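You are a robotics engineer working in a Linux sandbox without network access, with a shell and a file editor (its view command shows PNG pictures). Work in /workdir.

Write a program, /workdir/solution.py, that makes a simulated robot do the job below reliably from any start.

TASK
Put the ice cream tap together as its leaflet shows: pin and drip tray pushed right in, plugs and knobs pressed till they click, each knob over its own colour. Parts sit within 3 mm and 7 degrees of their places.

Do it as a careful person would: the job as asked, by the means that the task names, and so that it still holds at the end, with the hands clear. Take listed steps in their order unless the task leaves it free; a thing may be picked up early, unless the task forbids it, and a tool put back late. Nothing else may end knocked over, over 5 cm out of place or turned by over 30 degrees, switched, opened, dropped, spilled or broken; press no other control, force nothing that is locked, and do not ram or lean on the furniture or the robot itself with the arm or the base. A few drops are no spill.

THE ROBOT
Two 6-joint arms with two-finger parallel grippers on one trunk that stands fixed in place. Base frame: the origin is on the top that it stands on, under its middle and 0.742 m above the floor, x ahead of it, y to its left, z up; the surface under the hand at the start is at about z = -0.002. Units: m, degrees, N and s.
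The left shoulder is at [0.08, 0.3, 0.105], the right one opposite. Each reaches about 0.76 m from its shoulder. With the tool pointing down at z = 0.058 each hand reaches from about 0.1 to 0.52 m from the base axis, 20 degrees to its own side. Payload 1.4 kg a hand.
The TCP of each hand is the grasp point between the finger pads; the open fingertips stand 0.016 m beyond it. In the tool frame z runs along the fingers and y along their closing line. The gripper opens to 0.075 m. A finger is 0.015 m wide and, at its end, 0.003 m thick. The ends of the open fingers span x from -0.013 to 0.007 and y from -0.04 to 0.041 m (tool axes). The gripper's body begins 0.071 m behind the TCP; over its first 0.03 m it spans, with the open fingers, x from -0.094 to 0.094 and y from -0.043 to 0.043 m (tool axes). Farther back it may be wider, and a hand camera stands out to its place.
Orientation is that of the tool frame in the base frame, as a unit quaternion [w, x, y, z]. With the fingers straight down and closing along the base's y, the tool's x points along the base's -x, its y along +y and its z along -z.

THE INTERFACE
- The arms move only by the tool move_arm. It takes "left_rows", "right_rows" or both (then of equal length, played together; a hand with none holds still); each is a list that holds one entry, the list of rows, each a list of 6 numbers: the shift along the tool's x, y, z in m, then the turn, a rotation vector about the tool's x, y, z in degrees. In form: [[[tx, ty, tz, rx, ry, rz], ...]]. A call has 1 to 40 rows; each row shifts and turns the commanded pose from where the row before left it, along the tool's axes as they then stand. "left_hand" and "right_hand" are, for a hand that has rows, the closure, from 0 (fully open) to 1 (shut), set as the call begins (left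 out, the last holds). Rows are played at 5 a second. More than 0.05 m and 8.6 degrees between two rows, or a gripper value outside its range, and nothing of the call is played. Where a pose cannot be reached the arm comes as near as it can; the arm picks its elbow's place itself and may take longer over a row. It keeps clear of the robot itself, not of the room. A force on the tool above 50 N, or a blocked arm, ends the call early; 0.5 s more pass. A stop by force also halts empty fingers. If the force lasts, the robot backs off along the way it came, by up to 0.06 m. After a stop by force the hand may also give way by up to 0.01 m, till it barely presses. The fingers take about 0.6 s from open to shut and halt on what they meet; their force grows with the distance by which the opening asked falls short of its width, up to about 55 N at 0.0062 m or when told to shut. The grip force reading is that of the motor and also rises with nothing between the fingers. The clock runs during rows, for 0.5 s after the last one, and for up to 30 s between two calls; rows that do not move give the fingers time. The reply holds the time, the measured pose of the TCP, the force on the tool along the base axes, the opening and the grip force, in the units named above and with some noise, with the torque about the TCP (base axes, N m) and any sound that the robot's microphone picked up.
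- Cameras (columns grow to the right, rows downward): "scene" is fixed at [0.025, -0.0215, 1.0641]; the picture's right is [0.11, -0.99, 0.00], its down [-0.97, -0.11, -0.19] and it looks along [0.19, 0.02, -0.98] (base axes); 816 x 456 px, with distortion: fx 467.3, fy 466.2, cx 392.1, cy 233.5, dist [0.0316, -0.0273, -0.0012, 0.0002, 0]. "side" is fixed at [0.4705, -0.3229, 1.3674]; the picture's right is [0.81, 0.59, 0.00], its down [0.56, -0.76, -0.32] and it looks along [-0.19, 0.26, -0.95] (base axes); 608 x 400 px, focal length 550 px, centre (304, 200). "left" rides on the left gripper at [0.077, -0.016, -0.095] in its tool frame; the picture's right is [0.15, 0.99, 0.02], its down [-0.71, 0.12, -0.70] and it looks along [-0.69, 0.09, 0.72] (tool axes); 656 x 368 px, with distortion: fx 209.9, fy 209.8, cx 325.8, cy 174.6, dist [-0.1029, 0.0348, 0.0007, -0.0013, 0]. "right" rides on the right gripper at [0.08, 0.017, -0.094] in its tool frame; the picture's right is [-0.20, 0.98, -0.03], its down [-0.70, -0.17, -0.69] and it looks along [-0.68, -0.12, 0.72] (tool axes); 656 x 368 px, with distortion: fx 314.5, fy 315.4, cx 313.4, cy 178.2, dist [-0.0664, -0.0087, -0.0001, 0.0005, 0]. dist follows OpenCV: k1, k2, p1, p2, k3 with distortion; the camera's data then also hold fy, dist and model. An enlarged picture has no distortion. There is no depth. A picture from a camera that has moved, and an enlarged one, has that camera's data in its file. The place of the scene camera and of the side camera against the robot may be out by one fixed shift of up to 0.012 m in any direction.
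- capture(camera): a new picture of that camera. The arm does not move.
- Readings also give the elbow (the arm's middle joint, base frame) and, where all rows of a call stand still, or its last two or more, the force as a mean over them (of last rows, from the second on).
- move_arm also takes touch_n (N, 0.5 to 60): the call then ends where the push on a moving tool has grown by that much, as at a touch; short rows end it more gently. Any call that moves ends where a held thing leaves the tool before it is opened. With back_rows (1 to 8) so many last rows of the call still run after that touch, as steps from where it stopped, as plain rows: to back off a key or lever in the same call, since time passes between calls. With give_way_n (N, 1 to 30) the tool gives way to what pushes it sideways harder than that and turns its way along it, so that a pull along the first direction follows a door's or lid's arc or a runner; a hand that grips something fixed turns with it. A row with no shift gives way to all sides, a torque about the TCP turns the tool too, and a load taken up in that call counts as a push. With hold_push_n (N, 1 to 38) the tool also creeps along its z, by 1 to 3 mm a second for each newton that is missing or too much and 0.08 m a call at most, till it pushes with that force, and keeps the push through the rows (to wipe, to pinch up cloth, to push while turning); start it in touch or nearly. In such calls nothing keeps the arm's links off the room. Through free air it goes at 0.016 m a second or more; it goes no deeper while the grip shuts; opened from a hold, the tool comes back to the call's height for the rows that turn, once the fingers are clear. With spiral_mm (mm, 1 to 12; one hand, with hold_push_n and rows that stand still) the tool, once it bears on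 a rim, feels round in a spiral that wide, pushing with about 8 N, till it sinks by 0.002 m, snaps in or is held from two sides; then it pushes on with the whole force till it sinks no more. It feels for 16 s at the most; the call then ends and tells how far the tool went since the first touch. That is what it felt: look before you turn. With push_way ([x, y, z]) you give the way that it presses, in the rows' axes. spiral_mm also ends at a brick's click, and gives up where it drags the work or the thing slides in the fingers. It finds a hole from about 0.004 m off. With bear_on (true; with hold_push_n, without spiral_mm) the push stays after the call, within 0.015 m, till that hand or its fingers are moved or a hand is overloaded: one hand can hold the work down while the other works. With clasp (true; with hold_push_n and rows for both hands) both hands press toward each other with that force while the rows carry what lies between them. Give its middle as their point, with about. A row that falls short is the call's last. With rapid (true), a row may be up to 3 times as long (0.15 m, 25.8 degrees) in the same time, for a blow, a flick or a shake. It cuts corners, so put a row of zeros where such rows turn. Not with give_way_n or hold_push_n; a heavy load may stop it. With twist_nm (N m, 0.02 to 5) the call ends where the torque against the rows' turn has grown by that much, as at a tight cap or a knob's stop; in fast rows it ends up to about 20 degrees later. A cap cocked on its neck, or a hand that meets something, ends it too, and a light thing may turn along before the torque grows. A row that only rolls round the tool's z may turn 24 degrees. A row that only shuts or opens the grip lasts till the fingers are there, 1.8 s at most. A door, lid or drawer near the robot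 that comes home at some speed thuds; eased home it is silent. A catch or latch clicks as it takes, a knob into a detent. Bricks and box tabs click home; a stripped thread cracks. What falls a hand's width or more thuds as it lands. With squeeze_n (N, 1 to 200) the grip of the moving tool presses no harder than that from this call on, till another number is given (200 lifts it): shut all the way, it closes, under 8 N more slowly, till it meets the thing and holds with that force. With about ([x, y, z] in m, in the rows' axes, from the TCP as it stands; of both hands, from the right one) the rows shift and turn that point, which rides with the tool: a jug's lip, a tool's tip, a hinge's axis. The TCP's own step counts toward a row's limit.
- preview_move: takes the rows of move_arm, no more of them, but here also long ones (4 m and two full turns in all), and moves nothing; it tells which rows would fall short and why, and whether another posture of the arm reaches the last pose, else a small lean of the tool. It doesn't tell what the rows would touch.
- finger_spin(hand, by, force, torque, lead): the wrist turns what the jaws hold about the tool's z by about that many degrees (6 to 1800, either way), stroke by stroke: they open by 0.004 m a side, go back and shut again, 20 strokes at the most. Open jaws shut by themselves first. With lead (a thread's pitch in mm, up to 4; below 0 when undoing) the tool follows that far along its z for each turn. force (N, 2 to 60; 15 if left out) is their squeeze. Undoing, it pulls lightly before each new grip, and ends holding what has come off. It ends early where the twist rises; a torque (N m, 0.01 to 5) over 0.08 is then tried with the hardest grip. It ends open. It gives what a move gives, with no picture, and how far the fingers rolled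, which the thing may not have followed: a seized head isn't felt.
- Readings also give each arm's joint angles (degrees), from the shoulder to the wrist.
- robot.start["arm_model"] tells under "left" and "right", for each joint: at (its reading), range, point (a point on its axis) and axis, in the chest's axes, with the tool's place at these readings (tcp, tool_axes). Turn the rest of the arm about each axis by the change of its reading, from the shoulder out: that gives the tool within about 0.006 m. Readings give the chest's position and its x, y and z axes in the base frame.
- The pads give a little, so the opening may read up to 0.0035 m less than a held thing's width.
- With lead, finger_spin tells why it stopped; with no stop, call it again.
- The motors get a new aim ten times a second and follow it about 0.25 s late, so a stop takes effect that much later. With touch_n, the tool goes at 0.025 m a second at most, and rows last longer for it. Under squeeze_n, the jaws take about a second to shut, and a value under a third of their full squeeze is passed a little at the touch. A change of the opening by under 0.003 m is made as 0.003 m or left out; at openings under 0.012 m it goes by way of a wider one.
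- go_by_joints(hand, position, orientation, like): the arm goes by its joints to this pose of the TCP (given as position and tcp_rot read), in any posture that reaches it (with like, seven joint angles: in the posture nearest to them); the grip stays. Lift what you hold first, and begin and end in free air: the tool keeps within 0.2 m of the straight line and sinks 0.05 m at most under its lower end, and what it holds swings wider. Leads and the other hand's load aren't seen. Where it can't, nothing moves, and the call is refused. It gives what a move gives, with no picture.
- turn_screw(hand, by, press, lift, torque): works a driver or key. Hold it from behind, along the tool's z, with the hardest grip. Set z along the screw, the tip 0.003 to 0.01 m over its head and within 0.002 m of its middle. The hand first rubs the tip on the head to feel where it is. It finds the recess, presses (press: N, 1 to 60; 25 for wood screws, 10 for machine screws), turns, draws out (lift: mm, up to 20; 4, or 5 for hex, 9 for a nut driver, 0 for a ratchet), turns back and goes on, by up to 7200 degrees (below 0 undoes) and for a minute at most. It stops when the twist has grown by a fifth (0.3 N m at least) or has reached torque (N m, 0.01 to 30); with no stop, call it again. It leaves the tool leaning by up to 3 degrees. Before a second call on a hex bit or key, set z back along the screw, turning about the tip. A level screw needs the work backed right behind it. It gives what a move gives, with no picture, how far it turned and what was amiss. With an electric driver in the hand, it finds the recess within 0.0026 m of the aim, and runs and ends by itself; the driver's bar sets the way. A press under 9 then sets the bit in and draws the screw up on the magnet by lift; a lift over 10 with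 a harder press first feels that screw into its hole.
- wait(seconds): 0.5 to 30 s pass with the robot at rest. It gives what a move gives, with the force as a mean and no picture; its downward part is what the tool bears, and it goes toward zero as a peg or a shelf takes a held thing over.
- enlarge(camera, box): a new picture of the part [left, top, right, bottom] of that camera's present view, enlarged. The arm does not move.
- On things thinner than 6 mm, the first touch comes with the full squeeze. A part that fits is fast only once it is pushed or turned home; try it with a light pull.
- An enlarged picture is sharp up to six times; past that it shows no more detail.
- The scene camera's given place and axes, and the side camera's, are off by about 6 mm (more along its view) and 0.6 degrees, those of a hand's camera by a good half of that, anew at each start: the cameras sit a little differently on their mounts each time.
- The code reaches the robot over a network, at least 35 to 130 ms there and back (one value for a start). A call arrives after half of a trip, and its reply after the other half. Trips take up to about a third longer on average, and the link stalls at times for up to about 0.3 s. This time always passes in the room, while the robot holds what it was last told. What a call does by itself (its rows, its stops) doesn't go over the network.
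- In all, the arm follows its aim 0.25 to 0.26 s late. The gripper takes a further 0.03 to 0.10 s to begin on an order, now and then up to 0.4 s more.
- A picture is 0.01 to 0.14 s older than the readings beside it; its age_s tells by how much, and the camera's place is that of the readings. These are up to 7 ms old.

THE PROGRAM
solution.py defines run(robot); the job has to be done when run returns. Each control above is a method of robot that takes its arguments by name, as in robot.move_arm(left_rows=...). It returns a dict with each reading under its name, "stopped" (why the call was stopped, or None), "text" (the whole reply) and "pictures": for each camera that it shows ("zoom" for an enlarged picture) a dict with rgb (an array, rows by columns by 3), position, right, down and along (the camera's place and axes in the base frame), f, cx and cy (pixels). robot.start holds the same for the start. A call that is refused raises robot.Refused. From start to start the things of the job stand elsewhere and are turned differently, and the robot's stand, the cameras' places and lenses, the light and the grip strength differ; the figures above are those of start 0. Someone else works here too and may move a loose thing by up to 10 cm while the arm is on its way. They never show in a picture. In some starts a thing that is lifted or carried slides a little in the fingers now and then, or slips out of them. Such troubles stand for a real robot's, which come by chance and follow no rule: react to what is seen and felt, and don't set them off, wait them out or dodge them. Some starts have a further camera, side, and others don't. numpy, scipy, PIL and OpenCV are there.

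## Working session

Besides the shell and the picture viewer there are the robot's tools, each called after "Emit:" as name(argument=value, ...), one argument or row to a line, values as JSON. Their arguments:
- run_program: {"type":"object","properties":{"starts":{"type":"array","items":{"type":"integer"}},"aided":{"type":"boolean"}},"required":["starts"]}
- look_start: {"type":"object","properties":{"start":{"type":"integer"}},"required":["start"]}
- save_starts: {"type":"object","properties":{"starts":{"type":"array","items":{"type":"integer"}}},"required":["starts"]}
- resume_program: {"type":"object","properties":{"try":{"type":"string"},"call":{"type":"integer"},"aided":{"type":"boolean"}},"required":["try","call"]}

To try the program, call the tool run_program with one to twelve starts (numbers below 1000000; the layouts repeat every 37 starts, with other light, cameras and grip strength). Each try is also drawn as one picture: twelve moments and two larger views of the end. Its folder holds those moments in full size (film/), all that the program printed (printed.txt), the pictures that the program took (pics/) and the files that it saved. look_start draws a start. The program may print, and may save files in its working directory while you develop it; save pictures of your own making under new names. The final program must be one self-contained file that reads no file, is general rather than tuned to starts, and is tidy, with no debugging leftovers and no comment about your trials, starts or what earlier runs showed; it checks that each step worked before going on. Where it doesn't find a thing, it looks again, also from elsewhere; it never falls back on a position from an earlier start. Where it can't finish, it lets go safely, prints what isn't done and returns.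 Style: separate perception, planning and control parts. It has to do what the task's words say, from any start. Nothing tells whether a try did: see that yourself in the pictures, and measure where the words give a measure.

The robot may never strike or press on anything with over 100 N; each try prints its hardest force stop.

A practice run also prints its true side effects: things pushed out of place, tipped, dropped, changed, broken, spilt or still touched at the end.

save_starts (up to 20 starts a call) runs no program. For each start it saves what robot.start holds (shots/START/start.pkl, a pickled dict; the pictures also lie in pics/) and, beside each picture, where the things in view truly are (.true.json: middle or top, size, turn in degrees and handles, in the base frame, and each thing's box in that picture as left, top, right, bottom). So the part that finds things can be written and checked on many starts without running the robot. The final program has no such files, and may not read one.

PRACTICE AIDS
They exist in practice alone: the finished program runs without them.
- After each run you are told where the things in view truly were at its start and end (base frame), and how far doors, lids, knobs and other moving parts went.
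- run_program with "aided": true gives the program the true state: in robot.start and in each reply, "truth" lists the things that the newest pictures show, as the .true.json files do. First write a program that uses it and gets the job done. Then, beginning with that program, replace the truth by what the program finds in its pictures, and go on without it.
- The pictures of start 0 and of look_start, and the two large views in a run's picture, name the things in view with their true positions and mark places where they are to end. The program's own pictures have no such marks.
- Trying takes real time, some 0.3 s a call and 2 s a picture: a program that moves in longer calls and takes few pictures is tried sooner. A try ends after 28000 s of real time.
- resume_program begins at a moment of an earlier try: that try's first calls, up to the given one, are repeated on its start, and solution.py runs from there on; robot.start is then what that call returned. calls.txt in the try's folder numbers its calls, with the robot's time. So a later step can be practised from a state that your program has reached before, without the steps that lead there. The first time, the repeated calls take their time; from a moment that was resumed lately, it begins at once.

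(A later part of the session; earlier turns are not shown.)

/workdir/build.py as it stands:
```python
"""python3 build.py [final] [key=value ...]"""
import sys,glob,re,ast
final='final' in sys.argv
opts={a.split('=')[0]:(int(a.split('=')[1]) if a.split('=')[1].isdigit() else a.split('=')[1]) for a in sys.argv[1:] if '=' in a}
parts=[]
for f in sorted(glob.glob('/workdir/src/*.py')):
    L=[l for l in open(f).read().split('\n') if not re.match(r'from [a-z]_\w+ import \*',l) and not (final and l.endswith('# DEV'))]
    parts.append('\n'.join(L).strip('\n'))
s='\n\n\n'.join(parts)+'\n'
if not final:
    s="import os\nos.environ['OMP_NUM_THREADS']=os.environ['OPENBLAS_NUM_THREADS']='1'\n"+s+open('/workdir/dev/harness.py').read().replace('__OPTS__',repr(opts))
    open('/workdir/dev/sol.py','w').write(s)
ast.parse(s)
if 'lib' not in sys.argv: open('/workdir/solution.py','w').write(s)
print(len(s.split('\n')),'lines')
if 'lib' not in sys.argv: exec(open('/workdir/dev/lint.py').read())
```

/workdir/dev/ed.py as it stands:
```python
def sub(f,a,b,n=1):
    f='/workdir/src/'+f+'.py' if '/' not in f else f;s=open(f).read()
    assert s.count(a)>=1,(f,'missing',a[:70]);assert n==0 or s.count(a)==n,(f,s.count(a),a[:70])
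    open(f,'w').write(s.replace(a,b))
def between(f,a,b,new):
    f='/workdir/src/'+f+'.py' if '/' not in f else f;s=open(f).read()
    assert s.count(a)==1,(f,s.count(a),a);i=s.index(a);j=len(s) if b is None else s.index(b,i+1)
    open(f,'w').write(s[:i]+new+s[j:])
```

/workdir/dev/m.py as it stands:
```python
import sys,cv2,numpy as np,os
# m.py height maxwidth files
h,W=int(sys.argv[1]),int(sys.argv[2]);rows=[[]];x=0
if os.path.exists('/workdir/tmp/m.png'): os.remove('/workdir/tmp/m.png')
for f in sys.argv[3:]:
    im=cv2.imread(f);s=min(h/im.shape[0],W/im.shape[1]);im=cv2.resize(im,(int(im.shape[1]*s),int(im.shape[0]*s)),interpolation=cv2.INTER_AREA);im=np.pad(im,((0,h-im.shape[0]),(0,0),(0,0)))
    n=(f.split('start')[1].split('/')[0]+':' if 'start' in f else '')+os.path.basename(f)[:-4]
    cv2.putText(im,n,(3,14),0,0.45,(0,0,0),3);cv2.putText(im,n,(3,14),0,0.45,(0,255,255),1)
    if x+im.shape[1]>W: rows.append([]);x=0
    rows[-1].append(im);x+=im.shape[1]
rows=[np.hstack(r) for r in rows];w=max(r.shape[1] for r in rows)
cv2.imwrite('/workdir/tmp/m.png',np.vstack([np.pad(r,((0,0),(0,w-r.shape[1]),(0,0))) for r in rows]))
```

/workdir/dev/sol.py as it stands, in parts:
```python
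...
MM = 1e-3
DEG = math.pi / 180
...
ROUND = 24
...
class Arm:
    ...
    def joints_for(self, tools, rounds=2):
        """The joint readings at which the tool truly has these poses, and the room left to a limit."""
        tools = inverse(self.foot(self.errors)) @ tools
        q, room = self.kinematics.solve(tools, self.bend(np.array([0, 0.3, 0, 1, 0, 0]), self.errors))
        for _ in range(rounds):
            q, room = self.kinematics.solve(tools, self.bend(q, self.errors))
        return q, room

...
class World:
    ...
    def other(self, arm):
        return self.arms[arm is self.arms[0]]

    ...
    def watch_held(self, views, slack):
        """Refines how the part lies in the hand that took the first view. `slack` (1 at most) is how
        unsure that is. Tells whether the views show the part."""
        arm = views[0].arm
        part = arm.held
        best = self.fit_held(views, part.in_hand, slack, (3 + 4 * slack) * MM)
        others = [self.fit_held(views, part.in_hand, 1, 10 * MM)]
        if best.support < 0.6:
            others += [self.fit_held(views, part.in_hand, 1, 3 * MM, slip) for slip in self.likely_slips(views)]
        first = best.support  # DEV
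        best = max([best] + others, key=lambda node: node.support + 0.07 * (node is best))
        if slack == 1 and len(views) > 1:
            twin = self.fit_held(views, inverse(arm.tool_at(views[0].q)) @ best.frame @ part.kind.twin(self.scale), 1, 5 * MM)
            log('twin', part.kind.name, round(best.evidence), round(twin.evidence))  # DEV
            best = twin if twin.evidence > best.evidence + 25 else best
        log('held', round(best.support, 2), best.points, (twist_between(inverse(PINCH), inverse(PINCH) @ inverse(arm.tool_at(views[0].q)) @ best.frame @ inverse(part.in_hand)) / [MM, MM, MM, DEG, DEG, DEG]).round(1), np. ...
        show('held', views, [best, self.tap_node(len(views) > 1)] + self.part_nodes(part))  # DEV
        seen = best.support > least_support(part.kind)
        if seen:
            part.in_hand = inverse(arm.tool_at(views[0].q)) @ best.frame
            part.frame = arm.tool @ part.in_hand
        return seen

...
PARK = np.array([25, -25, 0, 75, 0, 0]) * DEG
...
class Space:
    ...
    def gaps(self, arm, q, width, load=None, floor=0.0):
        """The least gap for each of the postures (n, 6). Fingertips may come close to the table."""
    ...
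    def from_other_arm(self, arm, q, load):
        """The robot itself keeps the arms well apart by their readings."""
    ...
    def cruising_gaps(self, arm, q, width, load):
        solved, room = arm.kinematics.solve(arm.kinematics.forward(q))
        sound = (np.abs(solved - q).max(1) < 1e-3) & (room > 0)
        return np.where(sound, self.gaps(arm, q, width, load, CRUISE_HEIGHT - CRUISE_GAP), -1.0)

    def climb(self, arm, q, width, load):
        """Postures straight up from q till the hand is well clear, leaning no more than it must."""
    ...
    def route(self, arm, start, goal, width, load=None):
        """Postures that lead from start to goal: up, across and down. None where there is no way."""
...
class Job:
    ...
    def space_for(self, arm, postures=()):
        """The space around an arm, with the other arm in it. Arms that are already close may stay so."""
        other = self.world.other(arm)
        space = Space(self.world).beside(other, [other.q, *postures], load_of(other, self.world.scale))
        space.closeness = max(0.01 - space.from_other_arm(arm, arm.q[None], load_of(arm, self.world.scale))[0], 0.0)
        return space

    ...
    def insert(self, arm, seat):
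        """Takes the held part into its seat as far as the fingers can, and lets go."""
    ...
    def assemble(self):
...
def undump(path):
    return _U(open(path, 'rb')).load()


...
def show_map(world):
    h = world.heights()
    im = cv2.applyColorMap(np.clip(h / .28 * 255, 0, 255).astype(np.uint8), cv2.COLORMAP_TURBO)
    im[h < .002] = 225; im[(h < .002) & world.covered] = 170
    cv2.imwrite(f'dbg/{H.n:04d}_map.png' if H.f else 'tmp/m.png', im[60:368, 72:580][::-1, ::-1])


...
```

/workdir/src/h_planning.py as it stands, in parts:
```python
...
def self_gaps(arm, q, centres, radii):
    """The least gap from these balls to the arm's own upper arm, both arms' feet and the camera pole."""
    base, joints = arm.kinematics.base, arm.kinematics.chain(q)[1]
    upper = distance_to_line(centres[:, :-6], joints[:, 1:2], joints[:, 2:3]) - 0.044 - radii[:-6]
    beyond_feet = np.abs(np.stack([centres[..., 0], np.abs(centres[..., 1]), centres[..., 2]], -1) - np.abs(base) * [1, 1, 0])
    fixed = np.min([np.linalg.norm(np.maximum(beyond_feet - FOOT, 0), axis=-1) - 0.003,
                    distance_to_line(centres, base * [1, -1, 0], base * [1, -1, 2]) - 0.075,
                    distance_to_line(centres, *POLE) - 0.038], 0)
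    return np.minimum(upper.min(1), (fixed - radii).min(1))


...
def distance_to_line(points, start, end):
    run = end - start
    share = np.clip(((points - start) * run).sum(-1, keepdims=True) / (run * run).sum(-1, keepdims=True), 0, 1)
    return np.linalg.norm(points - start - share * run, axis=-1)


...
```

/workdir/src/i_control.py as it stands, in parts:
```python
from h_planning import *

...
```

```bash
cd /workdir && cat > dev/t_held.py <<'E'
import sys,glob
sys.path.insert(0,'/workdir/dev')
from sol import *
import sol
L=[]
sol.log=lambda *a:L.append(a)
cv2.setNumThreads(1)
for p in sorted(glob.glob('runs/02[01]_start*/dbg/*_watch_held.pkl'))[int(sys.argv[1])::2]:
    w,a,k=undump(p)
    if a[1]!=1 or len(a[0])<2: continue
    L.clear(); w.watch_held(*a)
    t=[x for x in L if x[0]=='twin'][0]
    print(p[5:-15].ljust(22),t[1][:5],t[2],t[3],'CLOSE'*bool(t[3]>t[2]-10),flush=True)
E
(timeout 560 python3 dev/t_held.py 0 > tmp/l0.txt & timeout 560 python3 dev/t_held.py 1 > tmp/l1.txt; wait); cat tmp/l0.txt tmp/l1.txt | wc -l; sort tmp/l0.txt tmp/l1.txt | grep "CLOSE"
```

```text
160
020_start3/dbg/0593    pin 148 146 CLOSE
020_start3/dbg/1061    drip  182 184 CLOSE
020_start5/dbg/0778    pin 199 199 CLOSE
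020_start5/dbg/1155    drip  206 205 CLOSE
020_start7/dbg/0393    valve 1 167 CLOSE
020_start9/dbg/0675    pin 103 104 CLOSE
020_start9/dbg/1085    drip  109 124 CLOSE
021_start0/dbg/0573    pin 216 219 CLOSE
021_start0/dbg/0860    drip  110 115 CLOSE
021_start0/dbg/0876    drip  100 96 CLOSE
021_start0/dbg/0890    drip  170 171 CLOSE
021_start1/dbg/0929    pin 181 177 CLOSE
021_start1/dbg/1213    drip  113 116 CLOSE
021_start10/dbg/0583   pin 189 186 CLOSE
021_start10/dbg/0904   drip  152 166 CLOSE
021_start13/dbg/0854   lever 129 169 CLOSE
021_start13/dbg/0912   pin 177 180 CLOSE
021_start13/dbg/1453   drip  244 246 CLOSE
021_start13/dbg/1461   drip  143 143 CLOSE
021_start19/dbg/1095   drip  222 220 CLOSE
021_start6/dbg/0673    pin 173 177 CLOSE
021_start6/dbg/1032    drip  154 161 CLOSE
```

```bash
cd /workdir && cat dev/lg.sh; SKIP=zzz dev/lg.sh 21 8 111 118 | cut -c1-200;  SKIP=zzz dev/lg.sh 21 8 176 181 | cut -c1-200; echo; SKIP=zzz dev/lg.sh 21 13 680 690 | cut -c1-200; ls runs/021_start8/dbg/*ck.pkl runs/021_start13/dbg/06*ck.pkl
```

```text
#!/bin/bash
# lg.sh run start [from] [to]
awk -v a=${3:-0} -v b=${4:-99999} '{n=substr($1,2)+0; if(substr($1,1,1)!="[" || (n>=a && n<=b)) print}' /workdir/runs/$(printf %03d $1)_start$2/dbg/log.txt | grep -v "${SKIP:-  feed\|  tap \|travel\|CHECKP\|\] cal}" | sed 's/  */ /g; s/\[ /[/g; s/array//g; s/np.float64//g' | cut -c1-${W:-170}
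[114 250s] tap right 0.64 331 [0.6 0. -0.9 0. 0.1 -0. ]
[114 250s] tap left 0.76 469 [-0.4 0.3 0.1 0.1 0. 0.1]
[114 250s] seated 0.67 59 [-0.75 0.066 0.458]
[114 250s] CHECKPOINT real 446 cpu 60 pics 38
[114 250s] transfer valve [0. 0. 62.6] right 1.8 lean 50 None
[115 257s] travel left [0, 1, 0] [25. -25. 0. 75. 0. 0.] lack [0.2 0.3 -0.8 0.7 0.1 -0.3]
[116 260s] travel left [0, 1, 0] [65. -25. 0. 75. 0. 0.] lack [0.4 0.3 -0.6 0.3 -0.2 0.3]
[116 260s] SETBACK no free way for the right arm
[177 431s] travel right [0, 1, 0] [23. -0. 11. 62. 14. -86.] lack [-0.3 0.1 0.5 0.2 0.2 -0.6]
[178 431s] recognise lever 0.58 1.0 [0.373 -0.116 0.005] (0.58, ([-1.1, -0.2, -0.4, -0.2, 0. , -0.1]))
[178 431s] CHECKPOINT real 656 cpu 133 pics 64
[178 431s] transfer valve [0. 0. 62.6] right 2.1 lean 50 None
[179 439s] travel left [0, 1, 0] [65. -25. 0. 75. 0. 0.] lack [0.3 -0.1 0.2 0.1 -0.2 0.1]
[179 439s] SETBACK no free way for the right arm

[684 1288s] tap right 0.62 438 [-0.1 0.3 0.1 -0. -0.1 -0. ]
[684 1288s] tap left 0.69 412 [0.1 0. -0. 0. -0. 0. ]
[684 1288s] seated 0.59 103 [1.009 0.125 0.427]
[684 1288s] CHECKPOINT real 1537 cpu 254 pics 178
[684 1288s] transfer lever [-33. 55. 114.6] left 1.1 lean 30 None
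[686 1297s] travel right [3, 1, 0] [-25. -25. 0. 75. -0. -0.] lack [-1.3 0.8 0.2 0. 0.7 -1.1]
[687 1300s] travel right [0, 1, 0] [-65. -25. 0. 75. -0. -0.] lack [-0.5 1.2 -0.1 -0.3 -0. -0.9]
[687 1300s] SETBACK no free way for the left arm
[690 1307s] travel left [0, 1, 0] [25. -25. 0. 75. 0. 0.] lack [-0.3 -0.2 -0.7 0.7 1.2 -0.5]
runs/021_start13/dbg/0684_ck.pkl
runs/021_start8/dbg/0060_ck.pkl
runs/021_start8/dbg/0114_ck.pkl
runs/021_start8/dbg/0178_ck.pkl
runs/021_start8/dbg/0247_ck.pkl
runs/021_start8/dbg/0304_ck.pkl
```

```bash
cd /workdir && python3 - <<'E'
import sys; sys.path.insert(0,'dev')
from ed import *
sub('g_world','        if slack == 1 and len(views) > 1:','        if slack == 1 and len(views) > 1 and part.kind.fold in (1, ROUND):')
E
python3 build.py lib; cat > dev/t_way.py <<'E'
import sys,glob
sys.path.insert(0,'/workdir/dev')
from sol import *
import sol
for p in sys.argv[1:]:
    job=undump(p); w=job.world
    class Stop(Exception): pass
    def reach(arm,tools,width=None):
        postures,room=arm.joints_for(np.array(tools)); print(p,arm.hand,(arm.q/DEG).round(),(postures/DEG).round(),room/DEG,np.array(tools)[:,:3,3])
        o=w.other(arm); o.q=PARK*o.mirror
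        sp=job.space_for(arm)
        for q in (arm.q,postures[0]):
            up=sp.climb(arm,q,width,None); print('climb',len(up),(up[-1]/DEG).round(),(sp.cruising_gaps(arm,up,width,None)/MM).round(),(sp.gaps(arm,up,width,None)/MM).round())
        r=sp.route(arm,arm.q,postures[0],width); print(r and [len(x) for x in r], sp.from_other_arm(arm,postures,None))
        show_map(w)
        raise Stop
    job.reach=reach
    sol.checkpoint=lambda j:None
    try: job.assemble()
    except Stop: pass
E
python3 dev/t_way.py runs/021_start13/dbg/0684_ck.pkl runs/021_start8/dbg/0178_ck.pkl runs/021_start8/dbg/0114_ck.pkl
```

```text
2916 lines
transfer lever [-33.   55.  114.6] left 1.1 lean 30 None
runs/021_start13/dbg/0684_ck.pkl left [-44.  -8.   7.  50. -25.  25.] [[-78.  26.  -9.  53. -24.  50.]
 [-78.  26.  -9.  53. -24.  50.]
 [-79.  28.  -2.  45. -23.  50.]] [23.001 23.001 26.084] [[ 0.122 -0.14   0.084]
 [ 0.122 -0.14   0.084]
 [ 0.119 -0.143  0.044]]
climb 1 [-44.  -8.   7.  50. -25.  25.] [35.] [35.]
climb 6 [-78.  28. -28.  71. -24.  51.] [-7.  8. 16. 18. 22. 25.] [12. 15. 16. 18. 22. 25.]
[0, 4, 2] [0.012 0.012 0.003]
transfer valve [ 0.   0.  62.6] right 2.1 lean 50 None
runs/021_start8/dbg/0178_ck.pkl right [ 24.  -0.  11.  61.  14. -86.] [[ 69.  17.   5.  23.  34. -33.]
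 [ 73.  23.  -3.  23.  31. -29.]
 [ 74.  26.   2.  14.  31. -28.]] [29.672 25.913 28.374] [[0.185 0.155 0.114]
 [0.169 0.192 0.114]
 [0.166 0.198 0.074]]
climb 1 [ 24.  -0.  11.  61.  14. -86.] [35.] [35.]
climb 2 [ 69.  17.   2.  26.  34. -33.] [19. 34.] [32. 35.]
[0, 2, 1] [ 0.046  0.006 -0.005]
transfer valve [ 0.   0.  62.6] right 1.8 lean 50 None
runs/021_start8/dbg/0114_ck.pkl right [ 49.  11.  -5.  54. -19.  38.] [[ 72.  33. -23.  50.  32. -48.]
 [ 71.  30. -14.  35.  40. -43.]
 [ 72.  32.  -8.  27.  39. -42.]] [15.783 20.487 23.459] [[0.183 0.178 0.112]
 [0.171 0.194 0.112]
 [0.167 0.2   0.073]]
climb 3 [ 49.  12. -13.  61. -19.  38.] [10. 20. 34.] [10. 20. 34.]
climb 9 [ 71.  32. -48.  67.  33. -48.] [20. 23. 19. 14. 10.  8. 15. 22. 32.] [20. 23. 19. 14. 10.  8. 15. 22. 32.]
[2, 7, 2] [0.02  0.012 0.003]
```

```bash
cd /workdir && python3 - <<'E'
import sys; sys.path.insert(0,'dev')
from ed import *
sub('h_planning','distance_to_line(centres, base * [1, -1, 0], base * [1, -1, 2]) - 0.075,','distance_to_line(centres, base * [1, -1, 1], base * [1, -1, 2.5]) - 0.11,')
sub('h_planning',"to the arm's own upper arm, both arms' feet and the camera pole","to the arm's own upper arm, both arms' feet, the other's shoulder and the camera pole")
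E
SKIP='  tap ' dev/lg.sh 21 11 161 192 | cut -c1-200; grep -a "^19[0] \|^18[0-1] " runs/021_start11/dbg/calls.txt | cut -c1-900;  SKIP='  tap ' dev/lg.sh 21 4 167 200 | cut -c1-200
```

```text
[161 288s] seated 0.71 65 [-0.846 0.042 0.149]
[161 288s] CHECKPOINT real 506 cpu 64 pics 48
[161 288s] transfer valve [0. 0. 62.6] right 0.1 lean -170 (66, ([0.112, -0.108, -0.004]), 0.02483338924646037, 0.01)
[162 296s] travel right [0, 2, 0] [17. 19. -7. 69. -4. 32.] lack [0.4 0.3 1. -0.4 -0.4 0.9]
[163 296s] recognise valve 0.64 -1.0 [0.401 -0.189 0.037] (0.64, ([1.2, 0.6, -0.1, -0. , 0.1, 0.1]))
[165 298s] feed 12.0 reached 12.3 push -0.9 behind -0.4 [-1.2 -0.6 0.2 -0.1 -0.1 0.3]
[166 299s] feed 24.0 reached 24.4 push -0.3 behind -0.6 [-0.1 -0.5 0. 0. -0. 0.2]
[167 300s] feed 34.0 reached 33.4 push -0.8 behind -0.0 [-0.3 0.3 0. 0.1 -0. -0. ]
[168 301s] feed 40.0 reached 41.0 push -0.6 behind -0.8 [-0.3 -0.8 0. 0. -0. 0.1]
[170 304s] picked valve miss 0.7 width 23.8
[173 307s] held 0.57 87 [4. 0.5 3. 0.5 -51.9 0.1] [0.43 0.54 0.41 0.31 0.57 0.34 0.29]
[175 313s] travel left [2, 1, 0] [25. -25. 0. 75. 0. 0.] lack [0.4 -0.3 0.6 0.5 -0.3 0.5]
[178 323s] travel right [3, 5, 2] [58. 24. 8. 34. 46. -61.] lack [-0.1 1. 0.7 0. -1.5 0.2]
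[179 323s] held 0.26 113 [0. 0. -0.1 0. -0.3 0. ] [0.26 0.27 0.27 0.11 0.31 0.28 0.23]
[180 324s] strain 22.3 [0.5 -1.6 6.2]
[181 326s] SETBACK the right hand meets something
[186 335s] travel right [5, 5, 2] [73. -2. 44. -1. -12. 12.] lack [-0.1 0.8 0.7 1. 0.6 0. ]
[187 335s] held 0.32 186 [9.1 0.2 -8.6 0.1 25.4 -0. ] [0.05 0.07 0.12 0.3 0.32 0.31 0.31]
[189 339s] strain 11.3 [-1. -4.3 18.3]
[190 340s] !! move_arm {'stopped': 'stopped in row 3 (right hand): the force on the tool passed its limit at 68 N (the readings are from after the stop); the commanded po
[190 340s] SETBACK the right arm was stopped: stopped in row 3 (right hand): the force on the tool passed its limit at 68 N (the readings are from after the stop); the co
[191 341s] !! move_arm {'stops so far': '1, the hardest at 68 N'}
[192 342s] !! move_arm {'stops so far': '1, the hardest at 68 N'}
[192 342s] SETBACK the valve cannot be put down as it is held
180 move_arm t: 324.4 | left_position: [0.2681, 0.396, 0.293] | left_tcp_rot: [0.34, -0.205, 0.915, 0.076] | left_force: [1.9, -1.0, 1.5] | left_torque: [0.01, -0.04, 0.05] | left_width: 0.0378 | left_finger_force: 0.0 | left_joint angles: [-24.6, -24.7, 0.0, 89.4, 74.5, 90.3, 0.5] | left_elbow: [-0.022, 0.2621, 0.3451] | right_position: [0.2099, 0.1288, 0.0671] | right_tcp_rot: [-0.225, 0.812, -0.365, -0.397] | right_force: [0.5, -1.6, 6.2] | right_torque: [0.05, 0.16, 0.02] | right_width: 0.0238 | right_finger_force: 56.3 | right_joint angles: [58.0, 23.7, 0.0, 98.8, 30.3, 41.1, -61.1] | right_elbow: [0.127, -0.1931, 0.347] | right joints allow a turn about the tool's z of: [190.0, -50.0] | chest position: [-0.0001, -0.0001, 0.105] | chest axes: [[1.0, 0.0, 0.0], [0.0, 1.0, 0.0], [0.0, 0.0, 1.0]]
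181 move_arm t: 325.8 | left_position: [0.2681, 0.396, 0.293] | left_tcp_rot: [0.34, -0.205, 0.915, 0.076] | left_force: [2.0, -0.3, 2.5] | left_torque: [0.01, -0.01, 0.07] | left_width: 0.0378 | left_finger_force: 0.1 | left_joint angles: [-24.6, -24.7, 0.0, 89.4, 74.5, 90.3, 0.5] | left_elbow: [-0.022, 0.2621, 0.3451] | right_position: [0.2114, 0.1285, 0.0684] | right_tcp_rot: [-0.228, 0.811, -0.363, -0.397] | right_force: [-0.3, -0.4, 0.3] | right_torque: [0.05, 0.05, -0.06] | right_width: 0.0238 | right_finger_force: 56.2 | right_joint angles: [57.7, 23.6, 0.0, 98.8, 30.4, 40.8, -61.4] | right_elbow: [0.127, -0.194, 0.347] | right joints allow a turn about the tool's z of: [190.0, -50.0] | chest position: [-0.0001, -0.0001, 0.105] | chest axes: [[1.0, 0.0, 0.0], [0.0, 1.0, 0.0], [0.0, 0.0, 1.0]]
190 move_arm t: 339.9 | left_position: [0.2682, 0.3958, 0.2931] | left_tcp_rot: [0.341, -0.204, 0.915, 0.075] | left_force: [-0.1, 0.6, 0.1] | left_torque: [-0.02, 0.02, 0.02] | left_width: 0.0378 | left_finger_force: 0.0 | left_joint angles: [-24.5, -24.7, 0.0, 89.5, 74.4, 90.4, 0.5] | left_elbow: [-0.022, 0.2621, 0.3451] | right_position: [0.1956, 0.0768, 0.0616] | right_tcp_rot: [0.506, -0.399, 0.706, 0.293] | right_force: [0.4, -0.8, 2.8] | right_torque: [-0.24, 0.15, 0.07] | right_width: 0.0238 | right_finger_force: 56.2 | right_joint angles: [76.0, 0.7, 0.0, 151.6, -43.1, 105.6, 5.9] | right_elbow: [0.066, -0.2781, 0.3689] | right joints allow a turn about the tool's z of: [110.0, -120.0] | chest position: [-0.0001, -0.0001, 0.105] | chest axes: [[1.0, 0.0, 0.0], [0.0, 1.0, 0.0], [0.0, 0.0, 1.0]] | stops so far: 1, the hardest at 68 N | stopped in row 3 (right hand): the force on t
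[167 306s] seated 0.65 47 [-0.666 0.392 0.459]
[167 306s] CHECKPOINT real 491 cpu 58 pics 48
[167 306s] transfer valve [0. -55. 62.6] left 0.1 lean 170 (66, ([0.217, -0.125, -0.005]), 0.025207531860179294, 0.01)
[169 313s] travel left [2, 2, 0] [-11. 9. 9. 66. -11. -95.] lack [0.2 0.2 1. 0.3 -0.6 -0.4]
[170 313s] recognise valve 0.52 -1.0 [0.363 0.168 0.036] (0.52, ([1.2, 1.2, -0. , 0. , -0. , -3.5]))
[173 318s] feed 12.0 reached 11.5 push -0.6 behind 7.6 [-0.3 0.6 -0. 0.1 0. -0.2]
[174 319s] feed 24.0 reached 23.1 push -0.9 behind 8.6 [-0.5 -0.5 -0.1 0.3 0.1 -0.1]
[175 320s] feed 34.0 reached 36.8 push -2.3 behind 5.7 [-1.1 -0.1 -0.1 -0.2 0.1 -0.2]
[176 321s] feed 40.0 reached 40.5 push -1.0 behind 7.0 [0. 0.4 0. -0.1 -0.1 -0. ]
[177 323s] picked valve miss 0.6 width 24.0
[180 326s] held 0.55 150 [13.1 0. -8.7 -2.2 -33.6 -1.2] [0.42 0.48 0.48 0.37 0.25 0.55 0.5 ]
[181 332s] travel right [0, 1, 0] [-25. -25. 0. 75. -0. -0.] lack [-0.1 -0.3 0.5 0.1 -0.3 0.7]
[184 343s] travel left [4, 5, 2] [-63. 10. 30. 3. -23. 24.] lack [0.1 0.3 -0.6 0.5 -0.3 -0.1]
[185 343s] held 0.5 155 [0.3 0. 0.5 -0.2 1. -0.2] [0.5 0.53 0.5 0.56 0.37 0.52 0.13]
[187 346s] strain 16.2 [1.2 0.2 4.6]
[188 348s] SETBACK the left hand meets something
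[190 352s] travel right [0, 1, 0] [-65. -25. 0. 75. -0. -0.] lack [-0.4 -0.2 0.2 0.6 0. 0.1]
[190 352s] SETBACK no free way for the left arm
[192 356s] travel right [0, 1, 0] [-25. -25. 0. 75. -0. -0.] lack [0.3 -0. -0.1 -0. 0.4 -0.2]
[193 359s] travel right [0, 1, 0] [-65. -25. 0. 75. -0. -0.] lack [-0.1 -0. 0.1 0.5 -0.3 0.4]
[193 359s] SETBACK no free way for the left arm
[197 372s] travel left [6, 5, 2] [-162. -49. 65. 46. 43. -57.] lack [0.3 -0.4 0.5 -0.4 -0.2 0.3]
[198 372s] held 0.61 120 [-11.4 -0.4 25.2 -0.8 9.7 -0.6] [0.54 0.54 0.33 0.53 0.41 0.61 0.16]
[199 374s] SETBACK the left arm cannot reach there
[200 375s] SETBACK the valve cannot be put down as it is held
```

```bash
cd /workdir && W=250 dev/lg.sh 21 1 50 375 | grep "stock\|recognise\|SETB\|transfer"; SKIP='  tap \|travel' dev/lg.sh 21 1 420 532 | cut -c1-150 | head -90
```

```text
[56 126s] stock [('drip ', 0.84), ('valve', 0.7), ('valve', 0.64), ('valve', 0.36), ('plug', 0.7), ('plug', 0.59), ('vanil', 0.48), ('berry', 0.7), ('cocoa', 0.73), ('pin', 0.52), ('lever', 0.52), ('lever', 0.52), ('lever', 0.48)]
[60 162s] recognise valve 0.28 0.0 [0.323 -0.327 0.004] (0.28, ([-0. , -0.2, -0.5, 0.5, -0. , -0. ]))
[64 172s] recognise vanilla knob 0.72 -0.0 [0.37 0.287 0.004] (0.72, ([-0.7, 0.8, 2.6, 1.3, 0. , 0. ]))
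[68 182s] recognise lever 0.63 1.0 [0.346 -0.219 0.003] (0.63, ([0.6, -0.5, 0.4, -0.1, -0.1, -1.3]))
[72 195s] recognise valve 0.33 1.0 [0.15 0.126 0.034] None
[76 203s] recognise valve 0.05 0.0 [0.111 0.125 0.004] None
[88 239s] recognise valve 0.67 1.0 [0.163 0.249 0.034] None
[92 252s] recognise valve 0.27 0.0 [0.327 -0.329 0.004] None
[92 252s] transfer valve [0. 0. 62.6] left 0.8 lean 30 None
[94 259s] recognise valve 0.71 1.0 [0.149 0.127 0.034] (0.71, ([-0.1, -1.5, -0.1, -0. , -0.1, -1. ]))
[138 314s] transfer valve [0. 55. 62.6] left 1.3 lean 20 None
[141 320s] recognise valve 0.73 1.0 [0.165 0.247 0.036] (0.62, ([-0. , 1.5, 1.5, 0.1, -0.1, -9.1]))
[195 381s] SETBACK a part is not in sight
[256 510s] stock [('valve', 0.64), ('valve', 0.7), ('drip ', 0.88), ('plug', 0.7), ('plug', 0.59), ('vanil', 0.47), ('berry', 0.73), ('cocoa', 0.8), ('pin', 0.51), ('lever', 0.55), ('lever', 0.52), ('lever', 0.48)]
[260 550s] recognise vanilla knob 0.65 -0.0 [0.37 0.289 0.005] (0.65, ([-0.5, -2.4, 1.8, -0.7, -0. , -0. ]))
[264 561s] recognise lever 0.67 1.0 [0.345 -0.218 0.005] (0.67, ([0.5, -1.3, 0.1, -0.1, -0.1, 1.8]))
[268 574s] recognise valve 0.07 -0.0 [0.493 0.323 0.005] None
[272 580s] recognise valve 0.3 -0.0 [0.323 -0.328 0.005] None
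[276 586s] recognise valve 0.22 0.0 [0.357 -0.335 0.005] None
[280 592s] recognise valve 0.3 0.0 [0.386 -0.401 0.005] None
[284 603s] SETBACK a part is not in sight
[342 729s] stock [('valve', 0.64), ('valve', 0.7), ('drip ', 0.86), ('valve', 0.67), ('plug', 0.69), ('plug', 0.63), ('vanil', 0.52), ('berry', 0.69), ('cocoa', 0.66), ('pin', 0.53), ('lever', 0.53), ('lever', 0.49), ('lever', 0.43)]
[346 772s] recognise lever 0.63 1.0 [0.346 -0.218 0.004] (0.63, ([0.1, -0.6, 0.1, -0.2, -0. , 0.8]))
[352 789s] recognise lever 0.67 1.0 [0.393 -0.085 0.004] (0.67, ([-0. , 1. , 0. , 0.1, 0. , 3.8]))
[352 789s] transfer valve [0. -55. 62.6] left 1.8 lean 50 None
[354 796s] recognise valve 0.51 1.0 [0.529 0.333 0.036] (0.51, ([-1. , 0.7, 0.6, 0.3, -0. , 3.8]))
[424 896s] held 0.46 43 [1. -0. -0.7 -0.1 -0.2 0.2] [0.46 0.46 0.46 0.14 0.08 0.16 0.08 0.21]
[424 896s] offset [43.174 3.284 0.979]
[430 904s] settled 0.1
[432 904s] held 0.51 25 [0.6 -0.2 -0.7 -0. 0.1 0. ] [0.51 0.52 0.52 0.16 0.35 0.29 0.13]
[432 904s] offset [24.923 2.028 0.314]
[436 910s] settled 0.7
[438 910s] held 0.55 22 [-0.5 -0. -0.2 -0. -0.3 0. ] [0.55 0.56 0.56 0.35 0.04 0.1 0.26]
[438 910s] offset [26.975 0.269 0.318]
[440 918s] feed 2.0 reached 4.6 push -0.3 behind -2.6 STIR [-0.1 0.9 0.2 -0.1 0.3 0.2]
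[442 924s] feed 6.0 reached 6.6 push -0.3 behind 4.7 STIR [0.4 0.1 -1. 0.3 -0.2 -0.5]
[443 926s] feed 8.5 reached 7.3 push 0.1 behind 6.0 [0.2 -0.3 -0.6 0.2 0. -0.2]
[444 927s] feed 11.5 reached 9.6 push 3.3 behind 11.3 [0.1 -1. -0.2 0.1 0. -0.1]
[446 933s] feed 15.0 reached 10.2 push 4.3 behind 16.2 STIR [0.1 0.1 -0.2 0. -1.2 -0.7]
[448 940s] feed 19.4 reached 11.3 push 6.1 behind 19.7 STIR [-0.1 -0.3 0.1 -0.3 -0.9 -0.3]
[451 941s] held 0.38 16 [-0.2 0. 0.3 -0. -0.3 0. ] [0.38 0.39 0.39 0.11 0.13 0.15 0.24]
[451 941s] offset [16.795 0.815 1.278]
[456 946s] held 0.56 25 [0.1 -0. 0.1 0. 0.2 -0. ] [0.56 0.56 0.56 0.34 0.33 0.25 0.06]
[456 946s] offset [28.291 0.673 0.697]
[458 949s] settled 0.5
[460 949s] held 0.57 23 [-0.1 -0.3 -0.7 0. 0.2 0. ] [0.57 0.57 0.57 0.35 0.28 0.25 0.06]
[460 949s] offset [28.034 1.62 0.432]
[462 953s] settled 0.6
[464 953s] held 0.53 22 [-0.1 -0.3 -0. 0. -0.2 -0. ] [0.53 0.55 0.53 0.26 0.24 0.29 0.05]
[464 953s] offset [26.394 1.317 0.433]
[465 956s] feed 2.0 reached 2.0 push 0.1 behind 0.1 [0.3 -0.4 -0.8 0.2 -0.1 -0.1]
[466 957s] feed 4.0 reached 5.5 push -2.1 behind -5.1 [0.2 -0.4 -0.5 0. 0.1 0.1]
[467 958s] feed 6.0 reached 6.9 push -0.5 behind -1.6 [0.1 -0.5 -0.2 0. 0.1 0.1]
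[468 959s] feed 8.5 reached 6.6 push -0.7 behind 0.4 [-0.1 -0.2 0.2 0. 0. -0. ]
[469 960s] feed 11.5 reached 8.1 push 0.7 behind 3.3 [-0.1 -0.7 0.3 0.1 -0.1 -0.1]
[471 966s] feed 15.0 reached 9.2 push 1.4 behind 7.8 STIR [0.1 0.1 -0.3 -0. -1.6 -1.4]
[473 973s] feed 19.4 reached 10.7 push 2.2 behind 11.1 STIR [-0.1 -0.4 0.3 -0. -0.4 -0.6]
[475 979s] feed 19.4 reached 11.6 push 2.2 behind 15.2 STIR [-0.1 -0.5 0.3 0.5 -0.3 -0.6]
[478 981s] held 0.37 16 [-0.2 0.1 0.3 -0. -0.2 0. ] [0.37 0.38 0.35 0.12 0.11 0.09 0.18]
[478 981s] offset [16.792 1.562 0.892]
[483 986s] held 0.57 26 [0.4 0.1 0.1 0. 0.3 -0.1] [0.57 0.57 0.57 0.31 0.3 0.26 0.14]
[483 986s] offset [30.735 1.183 0.685]
[488 993s] settled 0.8
[490 993s] held 0.55 26 [-0. -0. -0.1 0. 0.1 0. ] [0.55 0.56 0.56 0.34 0.28 0.12 0.06]
[490 993s] offset [25.702 0.931 0.228]
[491 995s] feed 2.0 reached 0.8 push 1.4 behind 4.0 [0.2 -0.3 -0.5 0.1 0.1 0. ]
[492 996s] feed 4.0 reached 4.4 push 2.1 behind 11.7 [0. 0.1 -0. 0.2 -0.1 -0.1]
[493 998s] feed 6.0 reached 5.0 push 0.4 behind 10.4 [0.1 0.1 -0.2 0.1 -0.1 -0.4]
[494 999s] feed 8.5 reached 8.7 push 2.6 behind 14.0 [0.1 -0.3 -0.3 0.1 -0.1 -0.2]
[495 1000s] feed 11.5 reached 10.7 push 3.5 behind 15.8 [-0.1 -0.6 0.1 0.2 -0.3 -0.4]
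[497 1006s] feed 15.0 reached 11.0 push 2.6 behind 20.1 STIR [-0.2 0.2 0.4 -0.3 -1.2 -0.8]
[500 1007s] held 0.45 18 [-0.5 0.1 0.2 -0. -0.2 0. ] [0.45 0.49 0.45 0.3 0.17 0.14 0.24]
[500 1007s] offset [17.426 1.195 1.629]
[505 1012s] held 0.59 26 [0.5 -0. 0.1 -0. 0.2 0. ] [0.59 0.59 0.59 0.3 0.25 0.27 0.19]
[505 1012s] offset [30.943 0.737 1.28 ]
[507 1016s] settled 0.7
[509 1016s] held 0.59 22 [-0.2 -0.3 -0.9 -0. 0.3 0. ] [0.59 0.62 0.62 0.28 0.24 0.26 0.05]
[509 1016s] offset [28.946 1.363 0.353]
[510 1019s] feed 2.0 reached 2.1 push 2.0 behind 4.6 [0.1 -1.2 -0.3 0.3 0.3 -0. ]
[511 1020s] feed 4.0 reached 5.4 push 1.9 behind 2.8 [0.1 -0.4 -0.1 0.3 0.2 -0.2]
[512 1021s] feed 6.0 reached 6.0 push 1.7 behind 2.9 [0.4 -1.2 -1.1 0.3 0.2 0. ]
[513 1022s] feed 8.5 reached 9.1 push 3.0 behind 2.3 [0.1 -0.8 -0.3 0. -0.1 -0. ]
[515 1028s] feed 11.5 reached 9.2 push 2.2 behind 5.7 STIR [0. -0.8 -0.1 0.1 -0.8 -0.3]
[517 1035s] feed 15.0 reached 9.8 push 0.7 behind 10.5 STIR [0. -0.1 -0.1 0. -0.8 -0.9]
[519 1041s] feed 19.4 reached 10.7 push 3.3 behind 16.3 STIR [-0.1 -0.5 0.2 0.1 -0.4 -0.3]
[521 1048s] feed 19.4 reached 11.1 push 3.0 behind 18.9 STIR [-0. -0.6 0.1 0.2 -0.3 -0.4]
[524 1049s] held 0.38 15 [-0.2 0.1 0.2 -0. -0.2 0. ] [0.38 0.38 0.38 0.08 0.13 0.18 0.14]
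[524 1049s] offset [17.214 1.276 0.812]
[529 1054s] held 0.59 26 [0.3 -0. 0.2 0. 0.1 -0. ] [0.59 0.59 0.59 0.24 0.29 0.28 0.24]
[529 1054s] offset [29.221 1.028 0.462]
[530 1056s] SETBACK the plug does not go in
```

```bash
cd /workdir && for s in 0 1 6 10 13 19; do awk '/transfer plug/{p=1;print FILENAME, $0} /transfer lever/{p=0} p&&/seated|SETB/{print}' runs/021_start$s/dbg/log.txt | cut -c1-130; done; D=runs/021_start1/dbg; python3 dev/m.py 330 1500 $D/0438_held.jpg $D/0451_held.jpg $D/0352_map.png  $D/0354_rec.jpg; dev/lg.sh 21 1 404 424
```

```text
runs/021_start0/dbg/log.txt [216 377s] transfer plug [ 40.  -55.   92.3] right 1.4 lean 30 None
[266 451s] seated 0.58 29 [1.607 0.087 0.242]
[272 463s] seated 0.69 47 [1.353 0.094 0.195]
[284 475s] seated 0.63 47 [0.362 0.059 0.108]
runs/021_start0/dbg/log.txt [284 475s] transfer plug [40.  55.  92.3] left 3.6 lean -50 None
[333 546s] seated 0.59 71 [1.733 0.225 0.351]
[340 565s] seated 0.67 48 [1.931 0.11  0.425]
[352 578s] seated 0.6 46 [0.627 0.184 0.672]
runs/021_start1/dbg/log.txt [405 863s] transfer plug [ 40.  -55.   92.3] left 4.0 lean 70 None
[530 1056s] SETBACK the plug does not go in
runs/021_start1/dbg/log.txt [602 1235s] transfer plug [ 40.  -55.   92.3] right 2.8 lean 70 None
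[647 1307s] seated 0.45 61 [1.646 0.227 0.502]
[654 1326s] seated 0.59 52 [1.308 0.359 0.688]
[669 1343s] seated 0.51 53 [0.278 0.154 0.293]
runs/021_start1/dbg/log.txt [669 1343s] transfer plug [40.  55.  92.3] left 4.9 lean 80 None
[712 1404s] seated 0.46 35 [1.15  0.084 0.135]
[719 1422s] seated 0.64 40 [1.505 0.394 0.239]
[734 1439s] seated 0.66 40 [0.33  0.399 0.59 ]
runs/021_start6/dbg/log.txt [336 643s] transfer plug [ 40.  -55.   92.3] left 5.2 lean 80 None
[380 712s] seated 0.62 37 [1.437 1.295 1.303]
[387 731s] seated 0.7 36 [1.604 0.942 1.58 ]
[405 752s] seated 0.68 34 [0.529 0.652 1.686]
runs/021_start6/dbg/log.txt [405 752s] transfer plug [40.  55.  92.3] left 2.6 lean -50 None
[458 835s] seated 0.65 67 [1.53  0.258 0.254]
[465 855s] seated 0.66 55 [1.709 0.113 0.094]
[480 873s] seated 0.65 54 [0.422 0.157 0.291]
runs/021_start10/dbg/log.txt [224 377s] transfer plug [ 40.  -55.   92.3] left 3.6 lean 60 None
[287 467s] seated 0.67 14 [1.173 0.459 0.673]
[294 484s] seated 0.61 42 [1.462 0.42  0.986]
[309 498s] seated 0.63 42 [0.399 0.135 0.319]
runs/021_start10/dbg/log.txt [309 498s] transfer plug [40.  55.  92.3] left 3.4 lean 90 None
[352 553s] seated 0.53 29 [1.393 0.03  0.127]
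[359 572s] seated 0.67 47 [1.34  0.037 0.084]
[372 585s] seated 0.58 47 [0.269 0.163 0.404]
runs/021_start13/dbg/log.txt [282 565s] transfer plug [ 40.  -55.   92.3] left 3.6 lean 70 None
[307 612s] SETBACK the plug is not seen in the fingers
runs/021_start13/dbg/log.txt [371 740s] transfer plug [ 40.  -55.   92.3] left 5.2 lean 60 None
[393 796s] SETBACK the plug cannot be seated as it is held
runs/021_start13/dbg/log.txt [457 926s] transfer plug [ 40.  -55.   92.3] right 3.5 lean -50 None
[512 1023s] seated 0.54 57 [1.611 0.17  0.402]
[519 1043s] seated 0.46 38 [1.605 0.042 0.152]
[534 1059s] seated 0.49 39 [0.318 0.048 0.11 ]
runs/021_start13/dbg/log.txt [534 1059s] transfer plug [40.  55.  92.3] left 3.0 lean 90 None
[576 1122s] seated 0.36 26 [1.73  0.028 0.101]
[583 1140s] seated 0.57 51 [1.417 0.036 0.126]
[598 1156s] seated 0.53 50 [0.336 0.16  0.304]
runs/021_start19/dbg/log.txt [219 356s] transfer plug [ 40.  -55.   92.3] right 3.7 lean 50 None
[267 436s] seated 0.47 21 [1.845 0.175 0.698]
[273 449s] seated 0.64 45 [1.51  0.133 0.188]
[286 463s] seated 0.67 45 [0.042 0.432 0.642]
runs/021_start19/dbg/log.txt [286 463s] transfer plug [40.  55.  92.3] right 10.2 lean 120 (1, array([0.008, 0.118, 0.006]), 0.022
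[294 480s] SETBACK the fingers meet something over the plug
runs/021_start19/dbg/log.txt [342 581s] transfer plug [40.  55.  92.3] right 10.4 lean 100 (1, array([0.157, 0.019, 0.005]), 0.022
runs/021_start19/dbg/log.txt [375 651s] transfer plug [40.  55.  92.3] left 2.8 lean 90 None
[420 716s] seated 0.44 29 [1.401 0.007 0.049]
[427 735s] seated 0.56 44 [1.264 0.046 0.058]
[442 750s] seated 0.6 43 [0.037 0.38  0.284]
[405 863s] seated 0.62 61 [-0.84 0.054 0.218]
[405 863s] transfer plug [40. -55. 92.3] left 4.0 lean 70 None
[409 873s] recognise plug 0.54 0.1 [0.219 0.297 0.003] (0.54, ([-0.7, 1.1, 0.4, -0.4, -0. , 0.1]))
[415 881s] picked plug miss 1.1 width 20.7
[418 884s] held 0.49 79 [0.2 -0. -0.4 0.1 0. -0.2] [0.49 0.51 0.51 0.3 0.17 0.23 0.12]
[424 896s] held 0.46 43 [1. -0. -0.7 -0.1 -0.2 0.2] [0.46 0.46 0.46 0.14 0.08 0.16 0.08 0.21]
[424 896s] offset [43.174 3.284 0.979]
```

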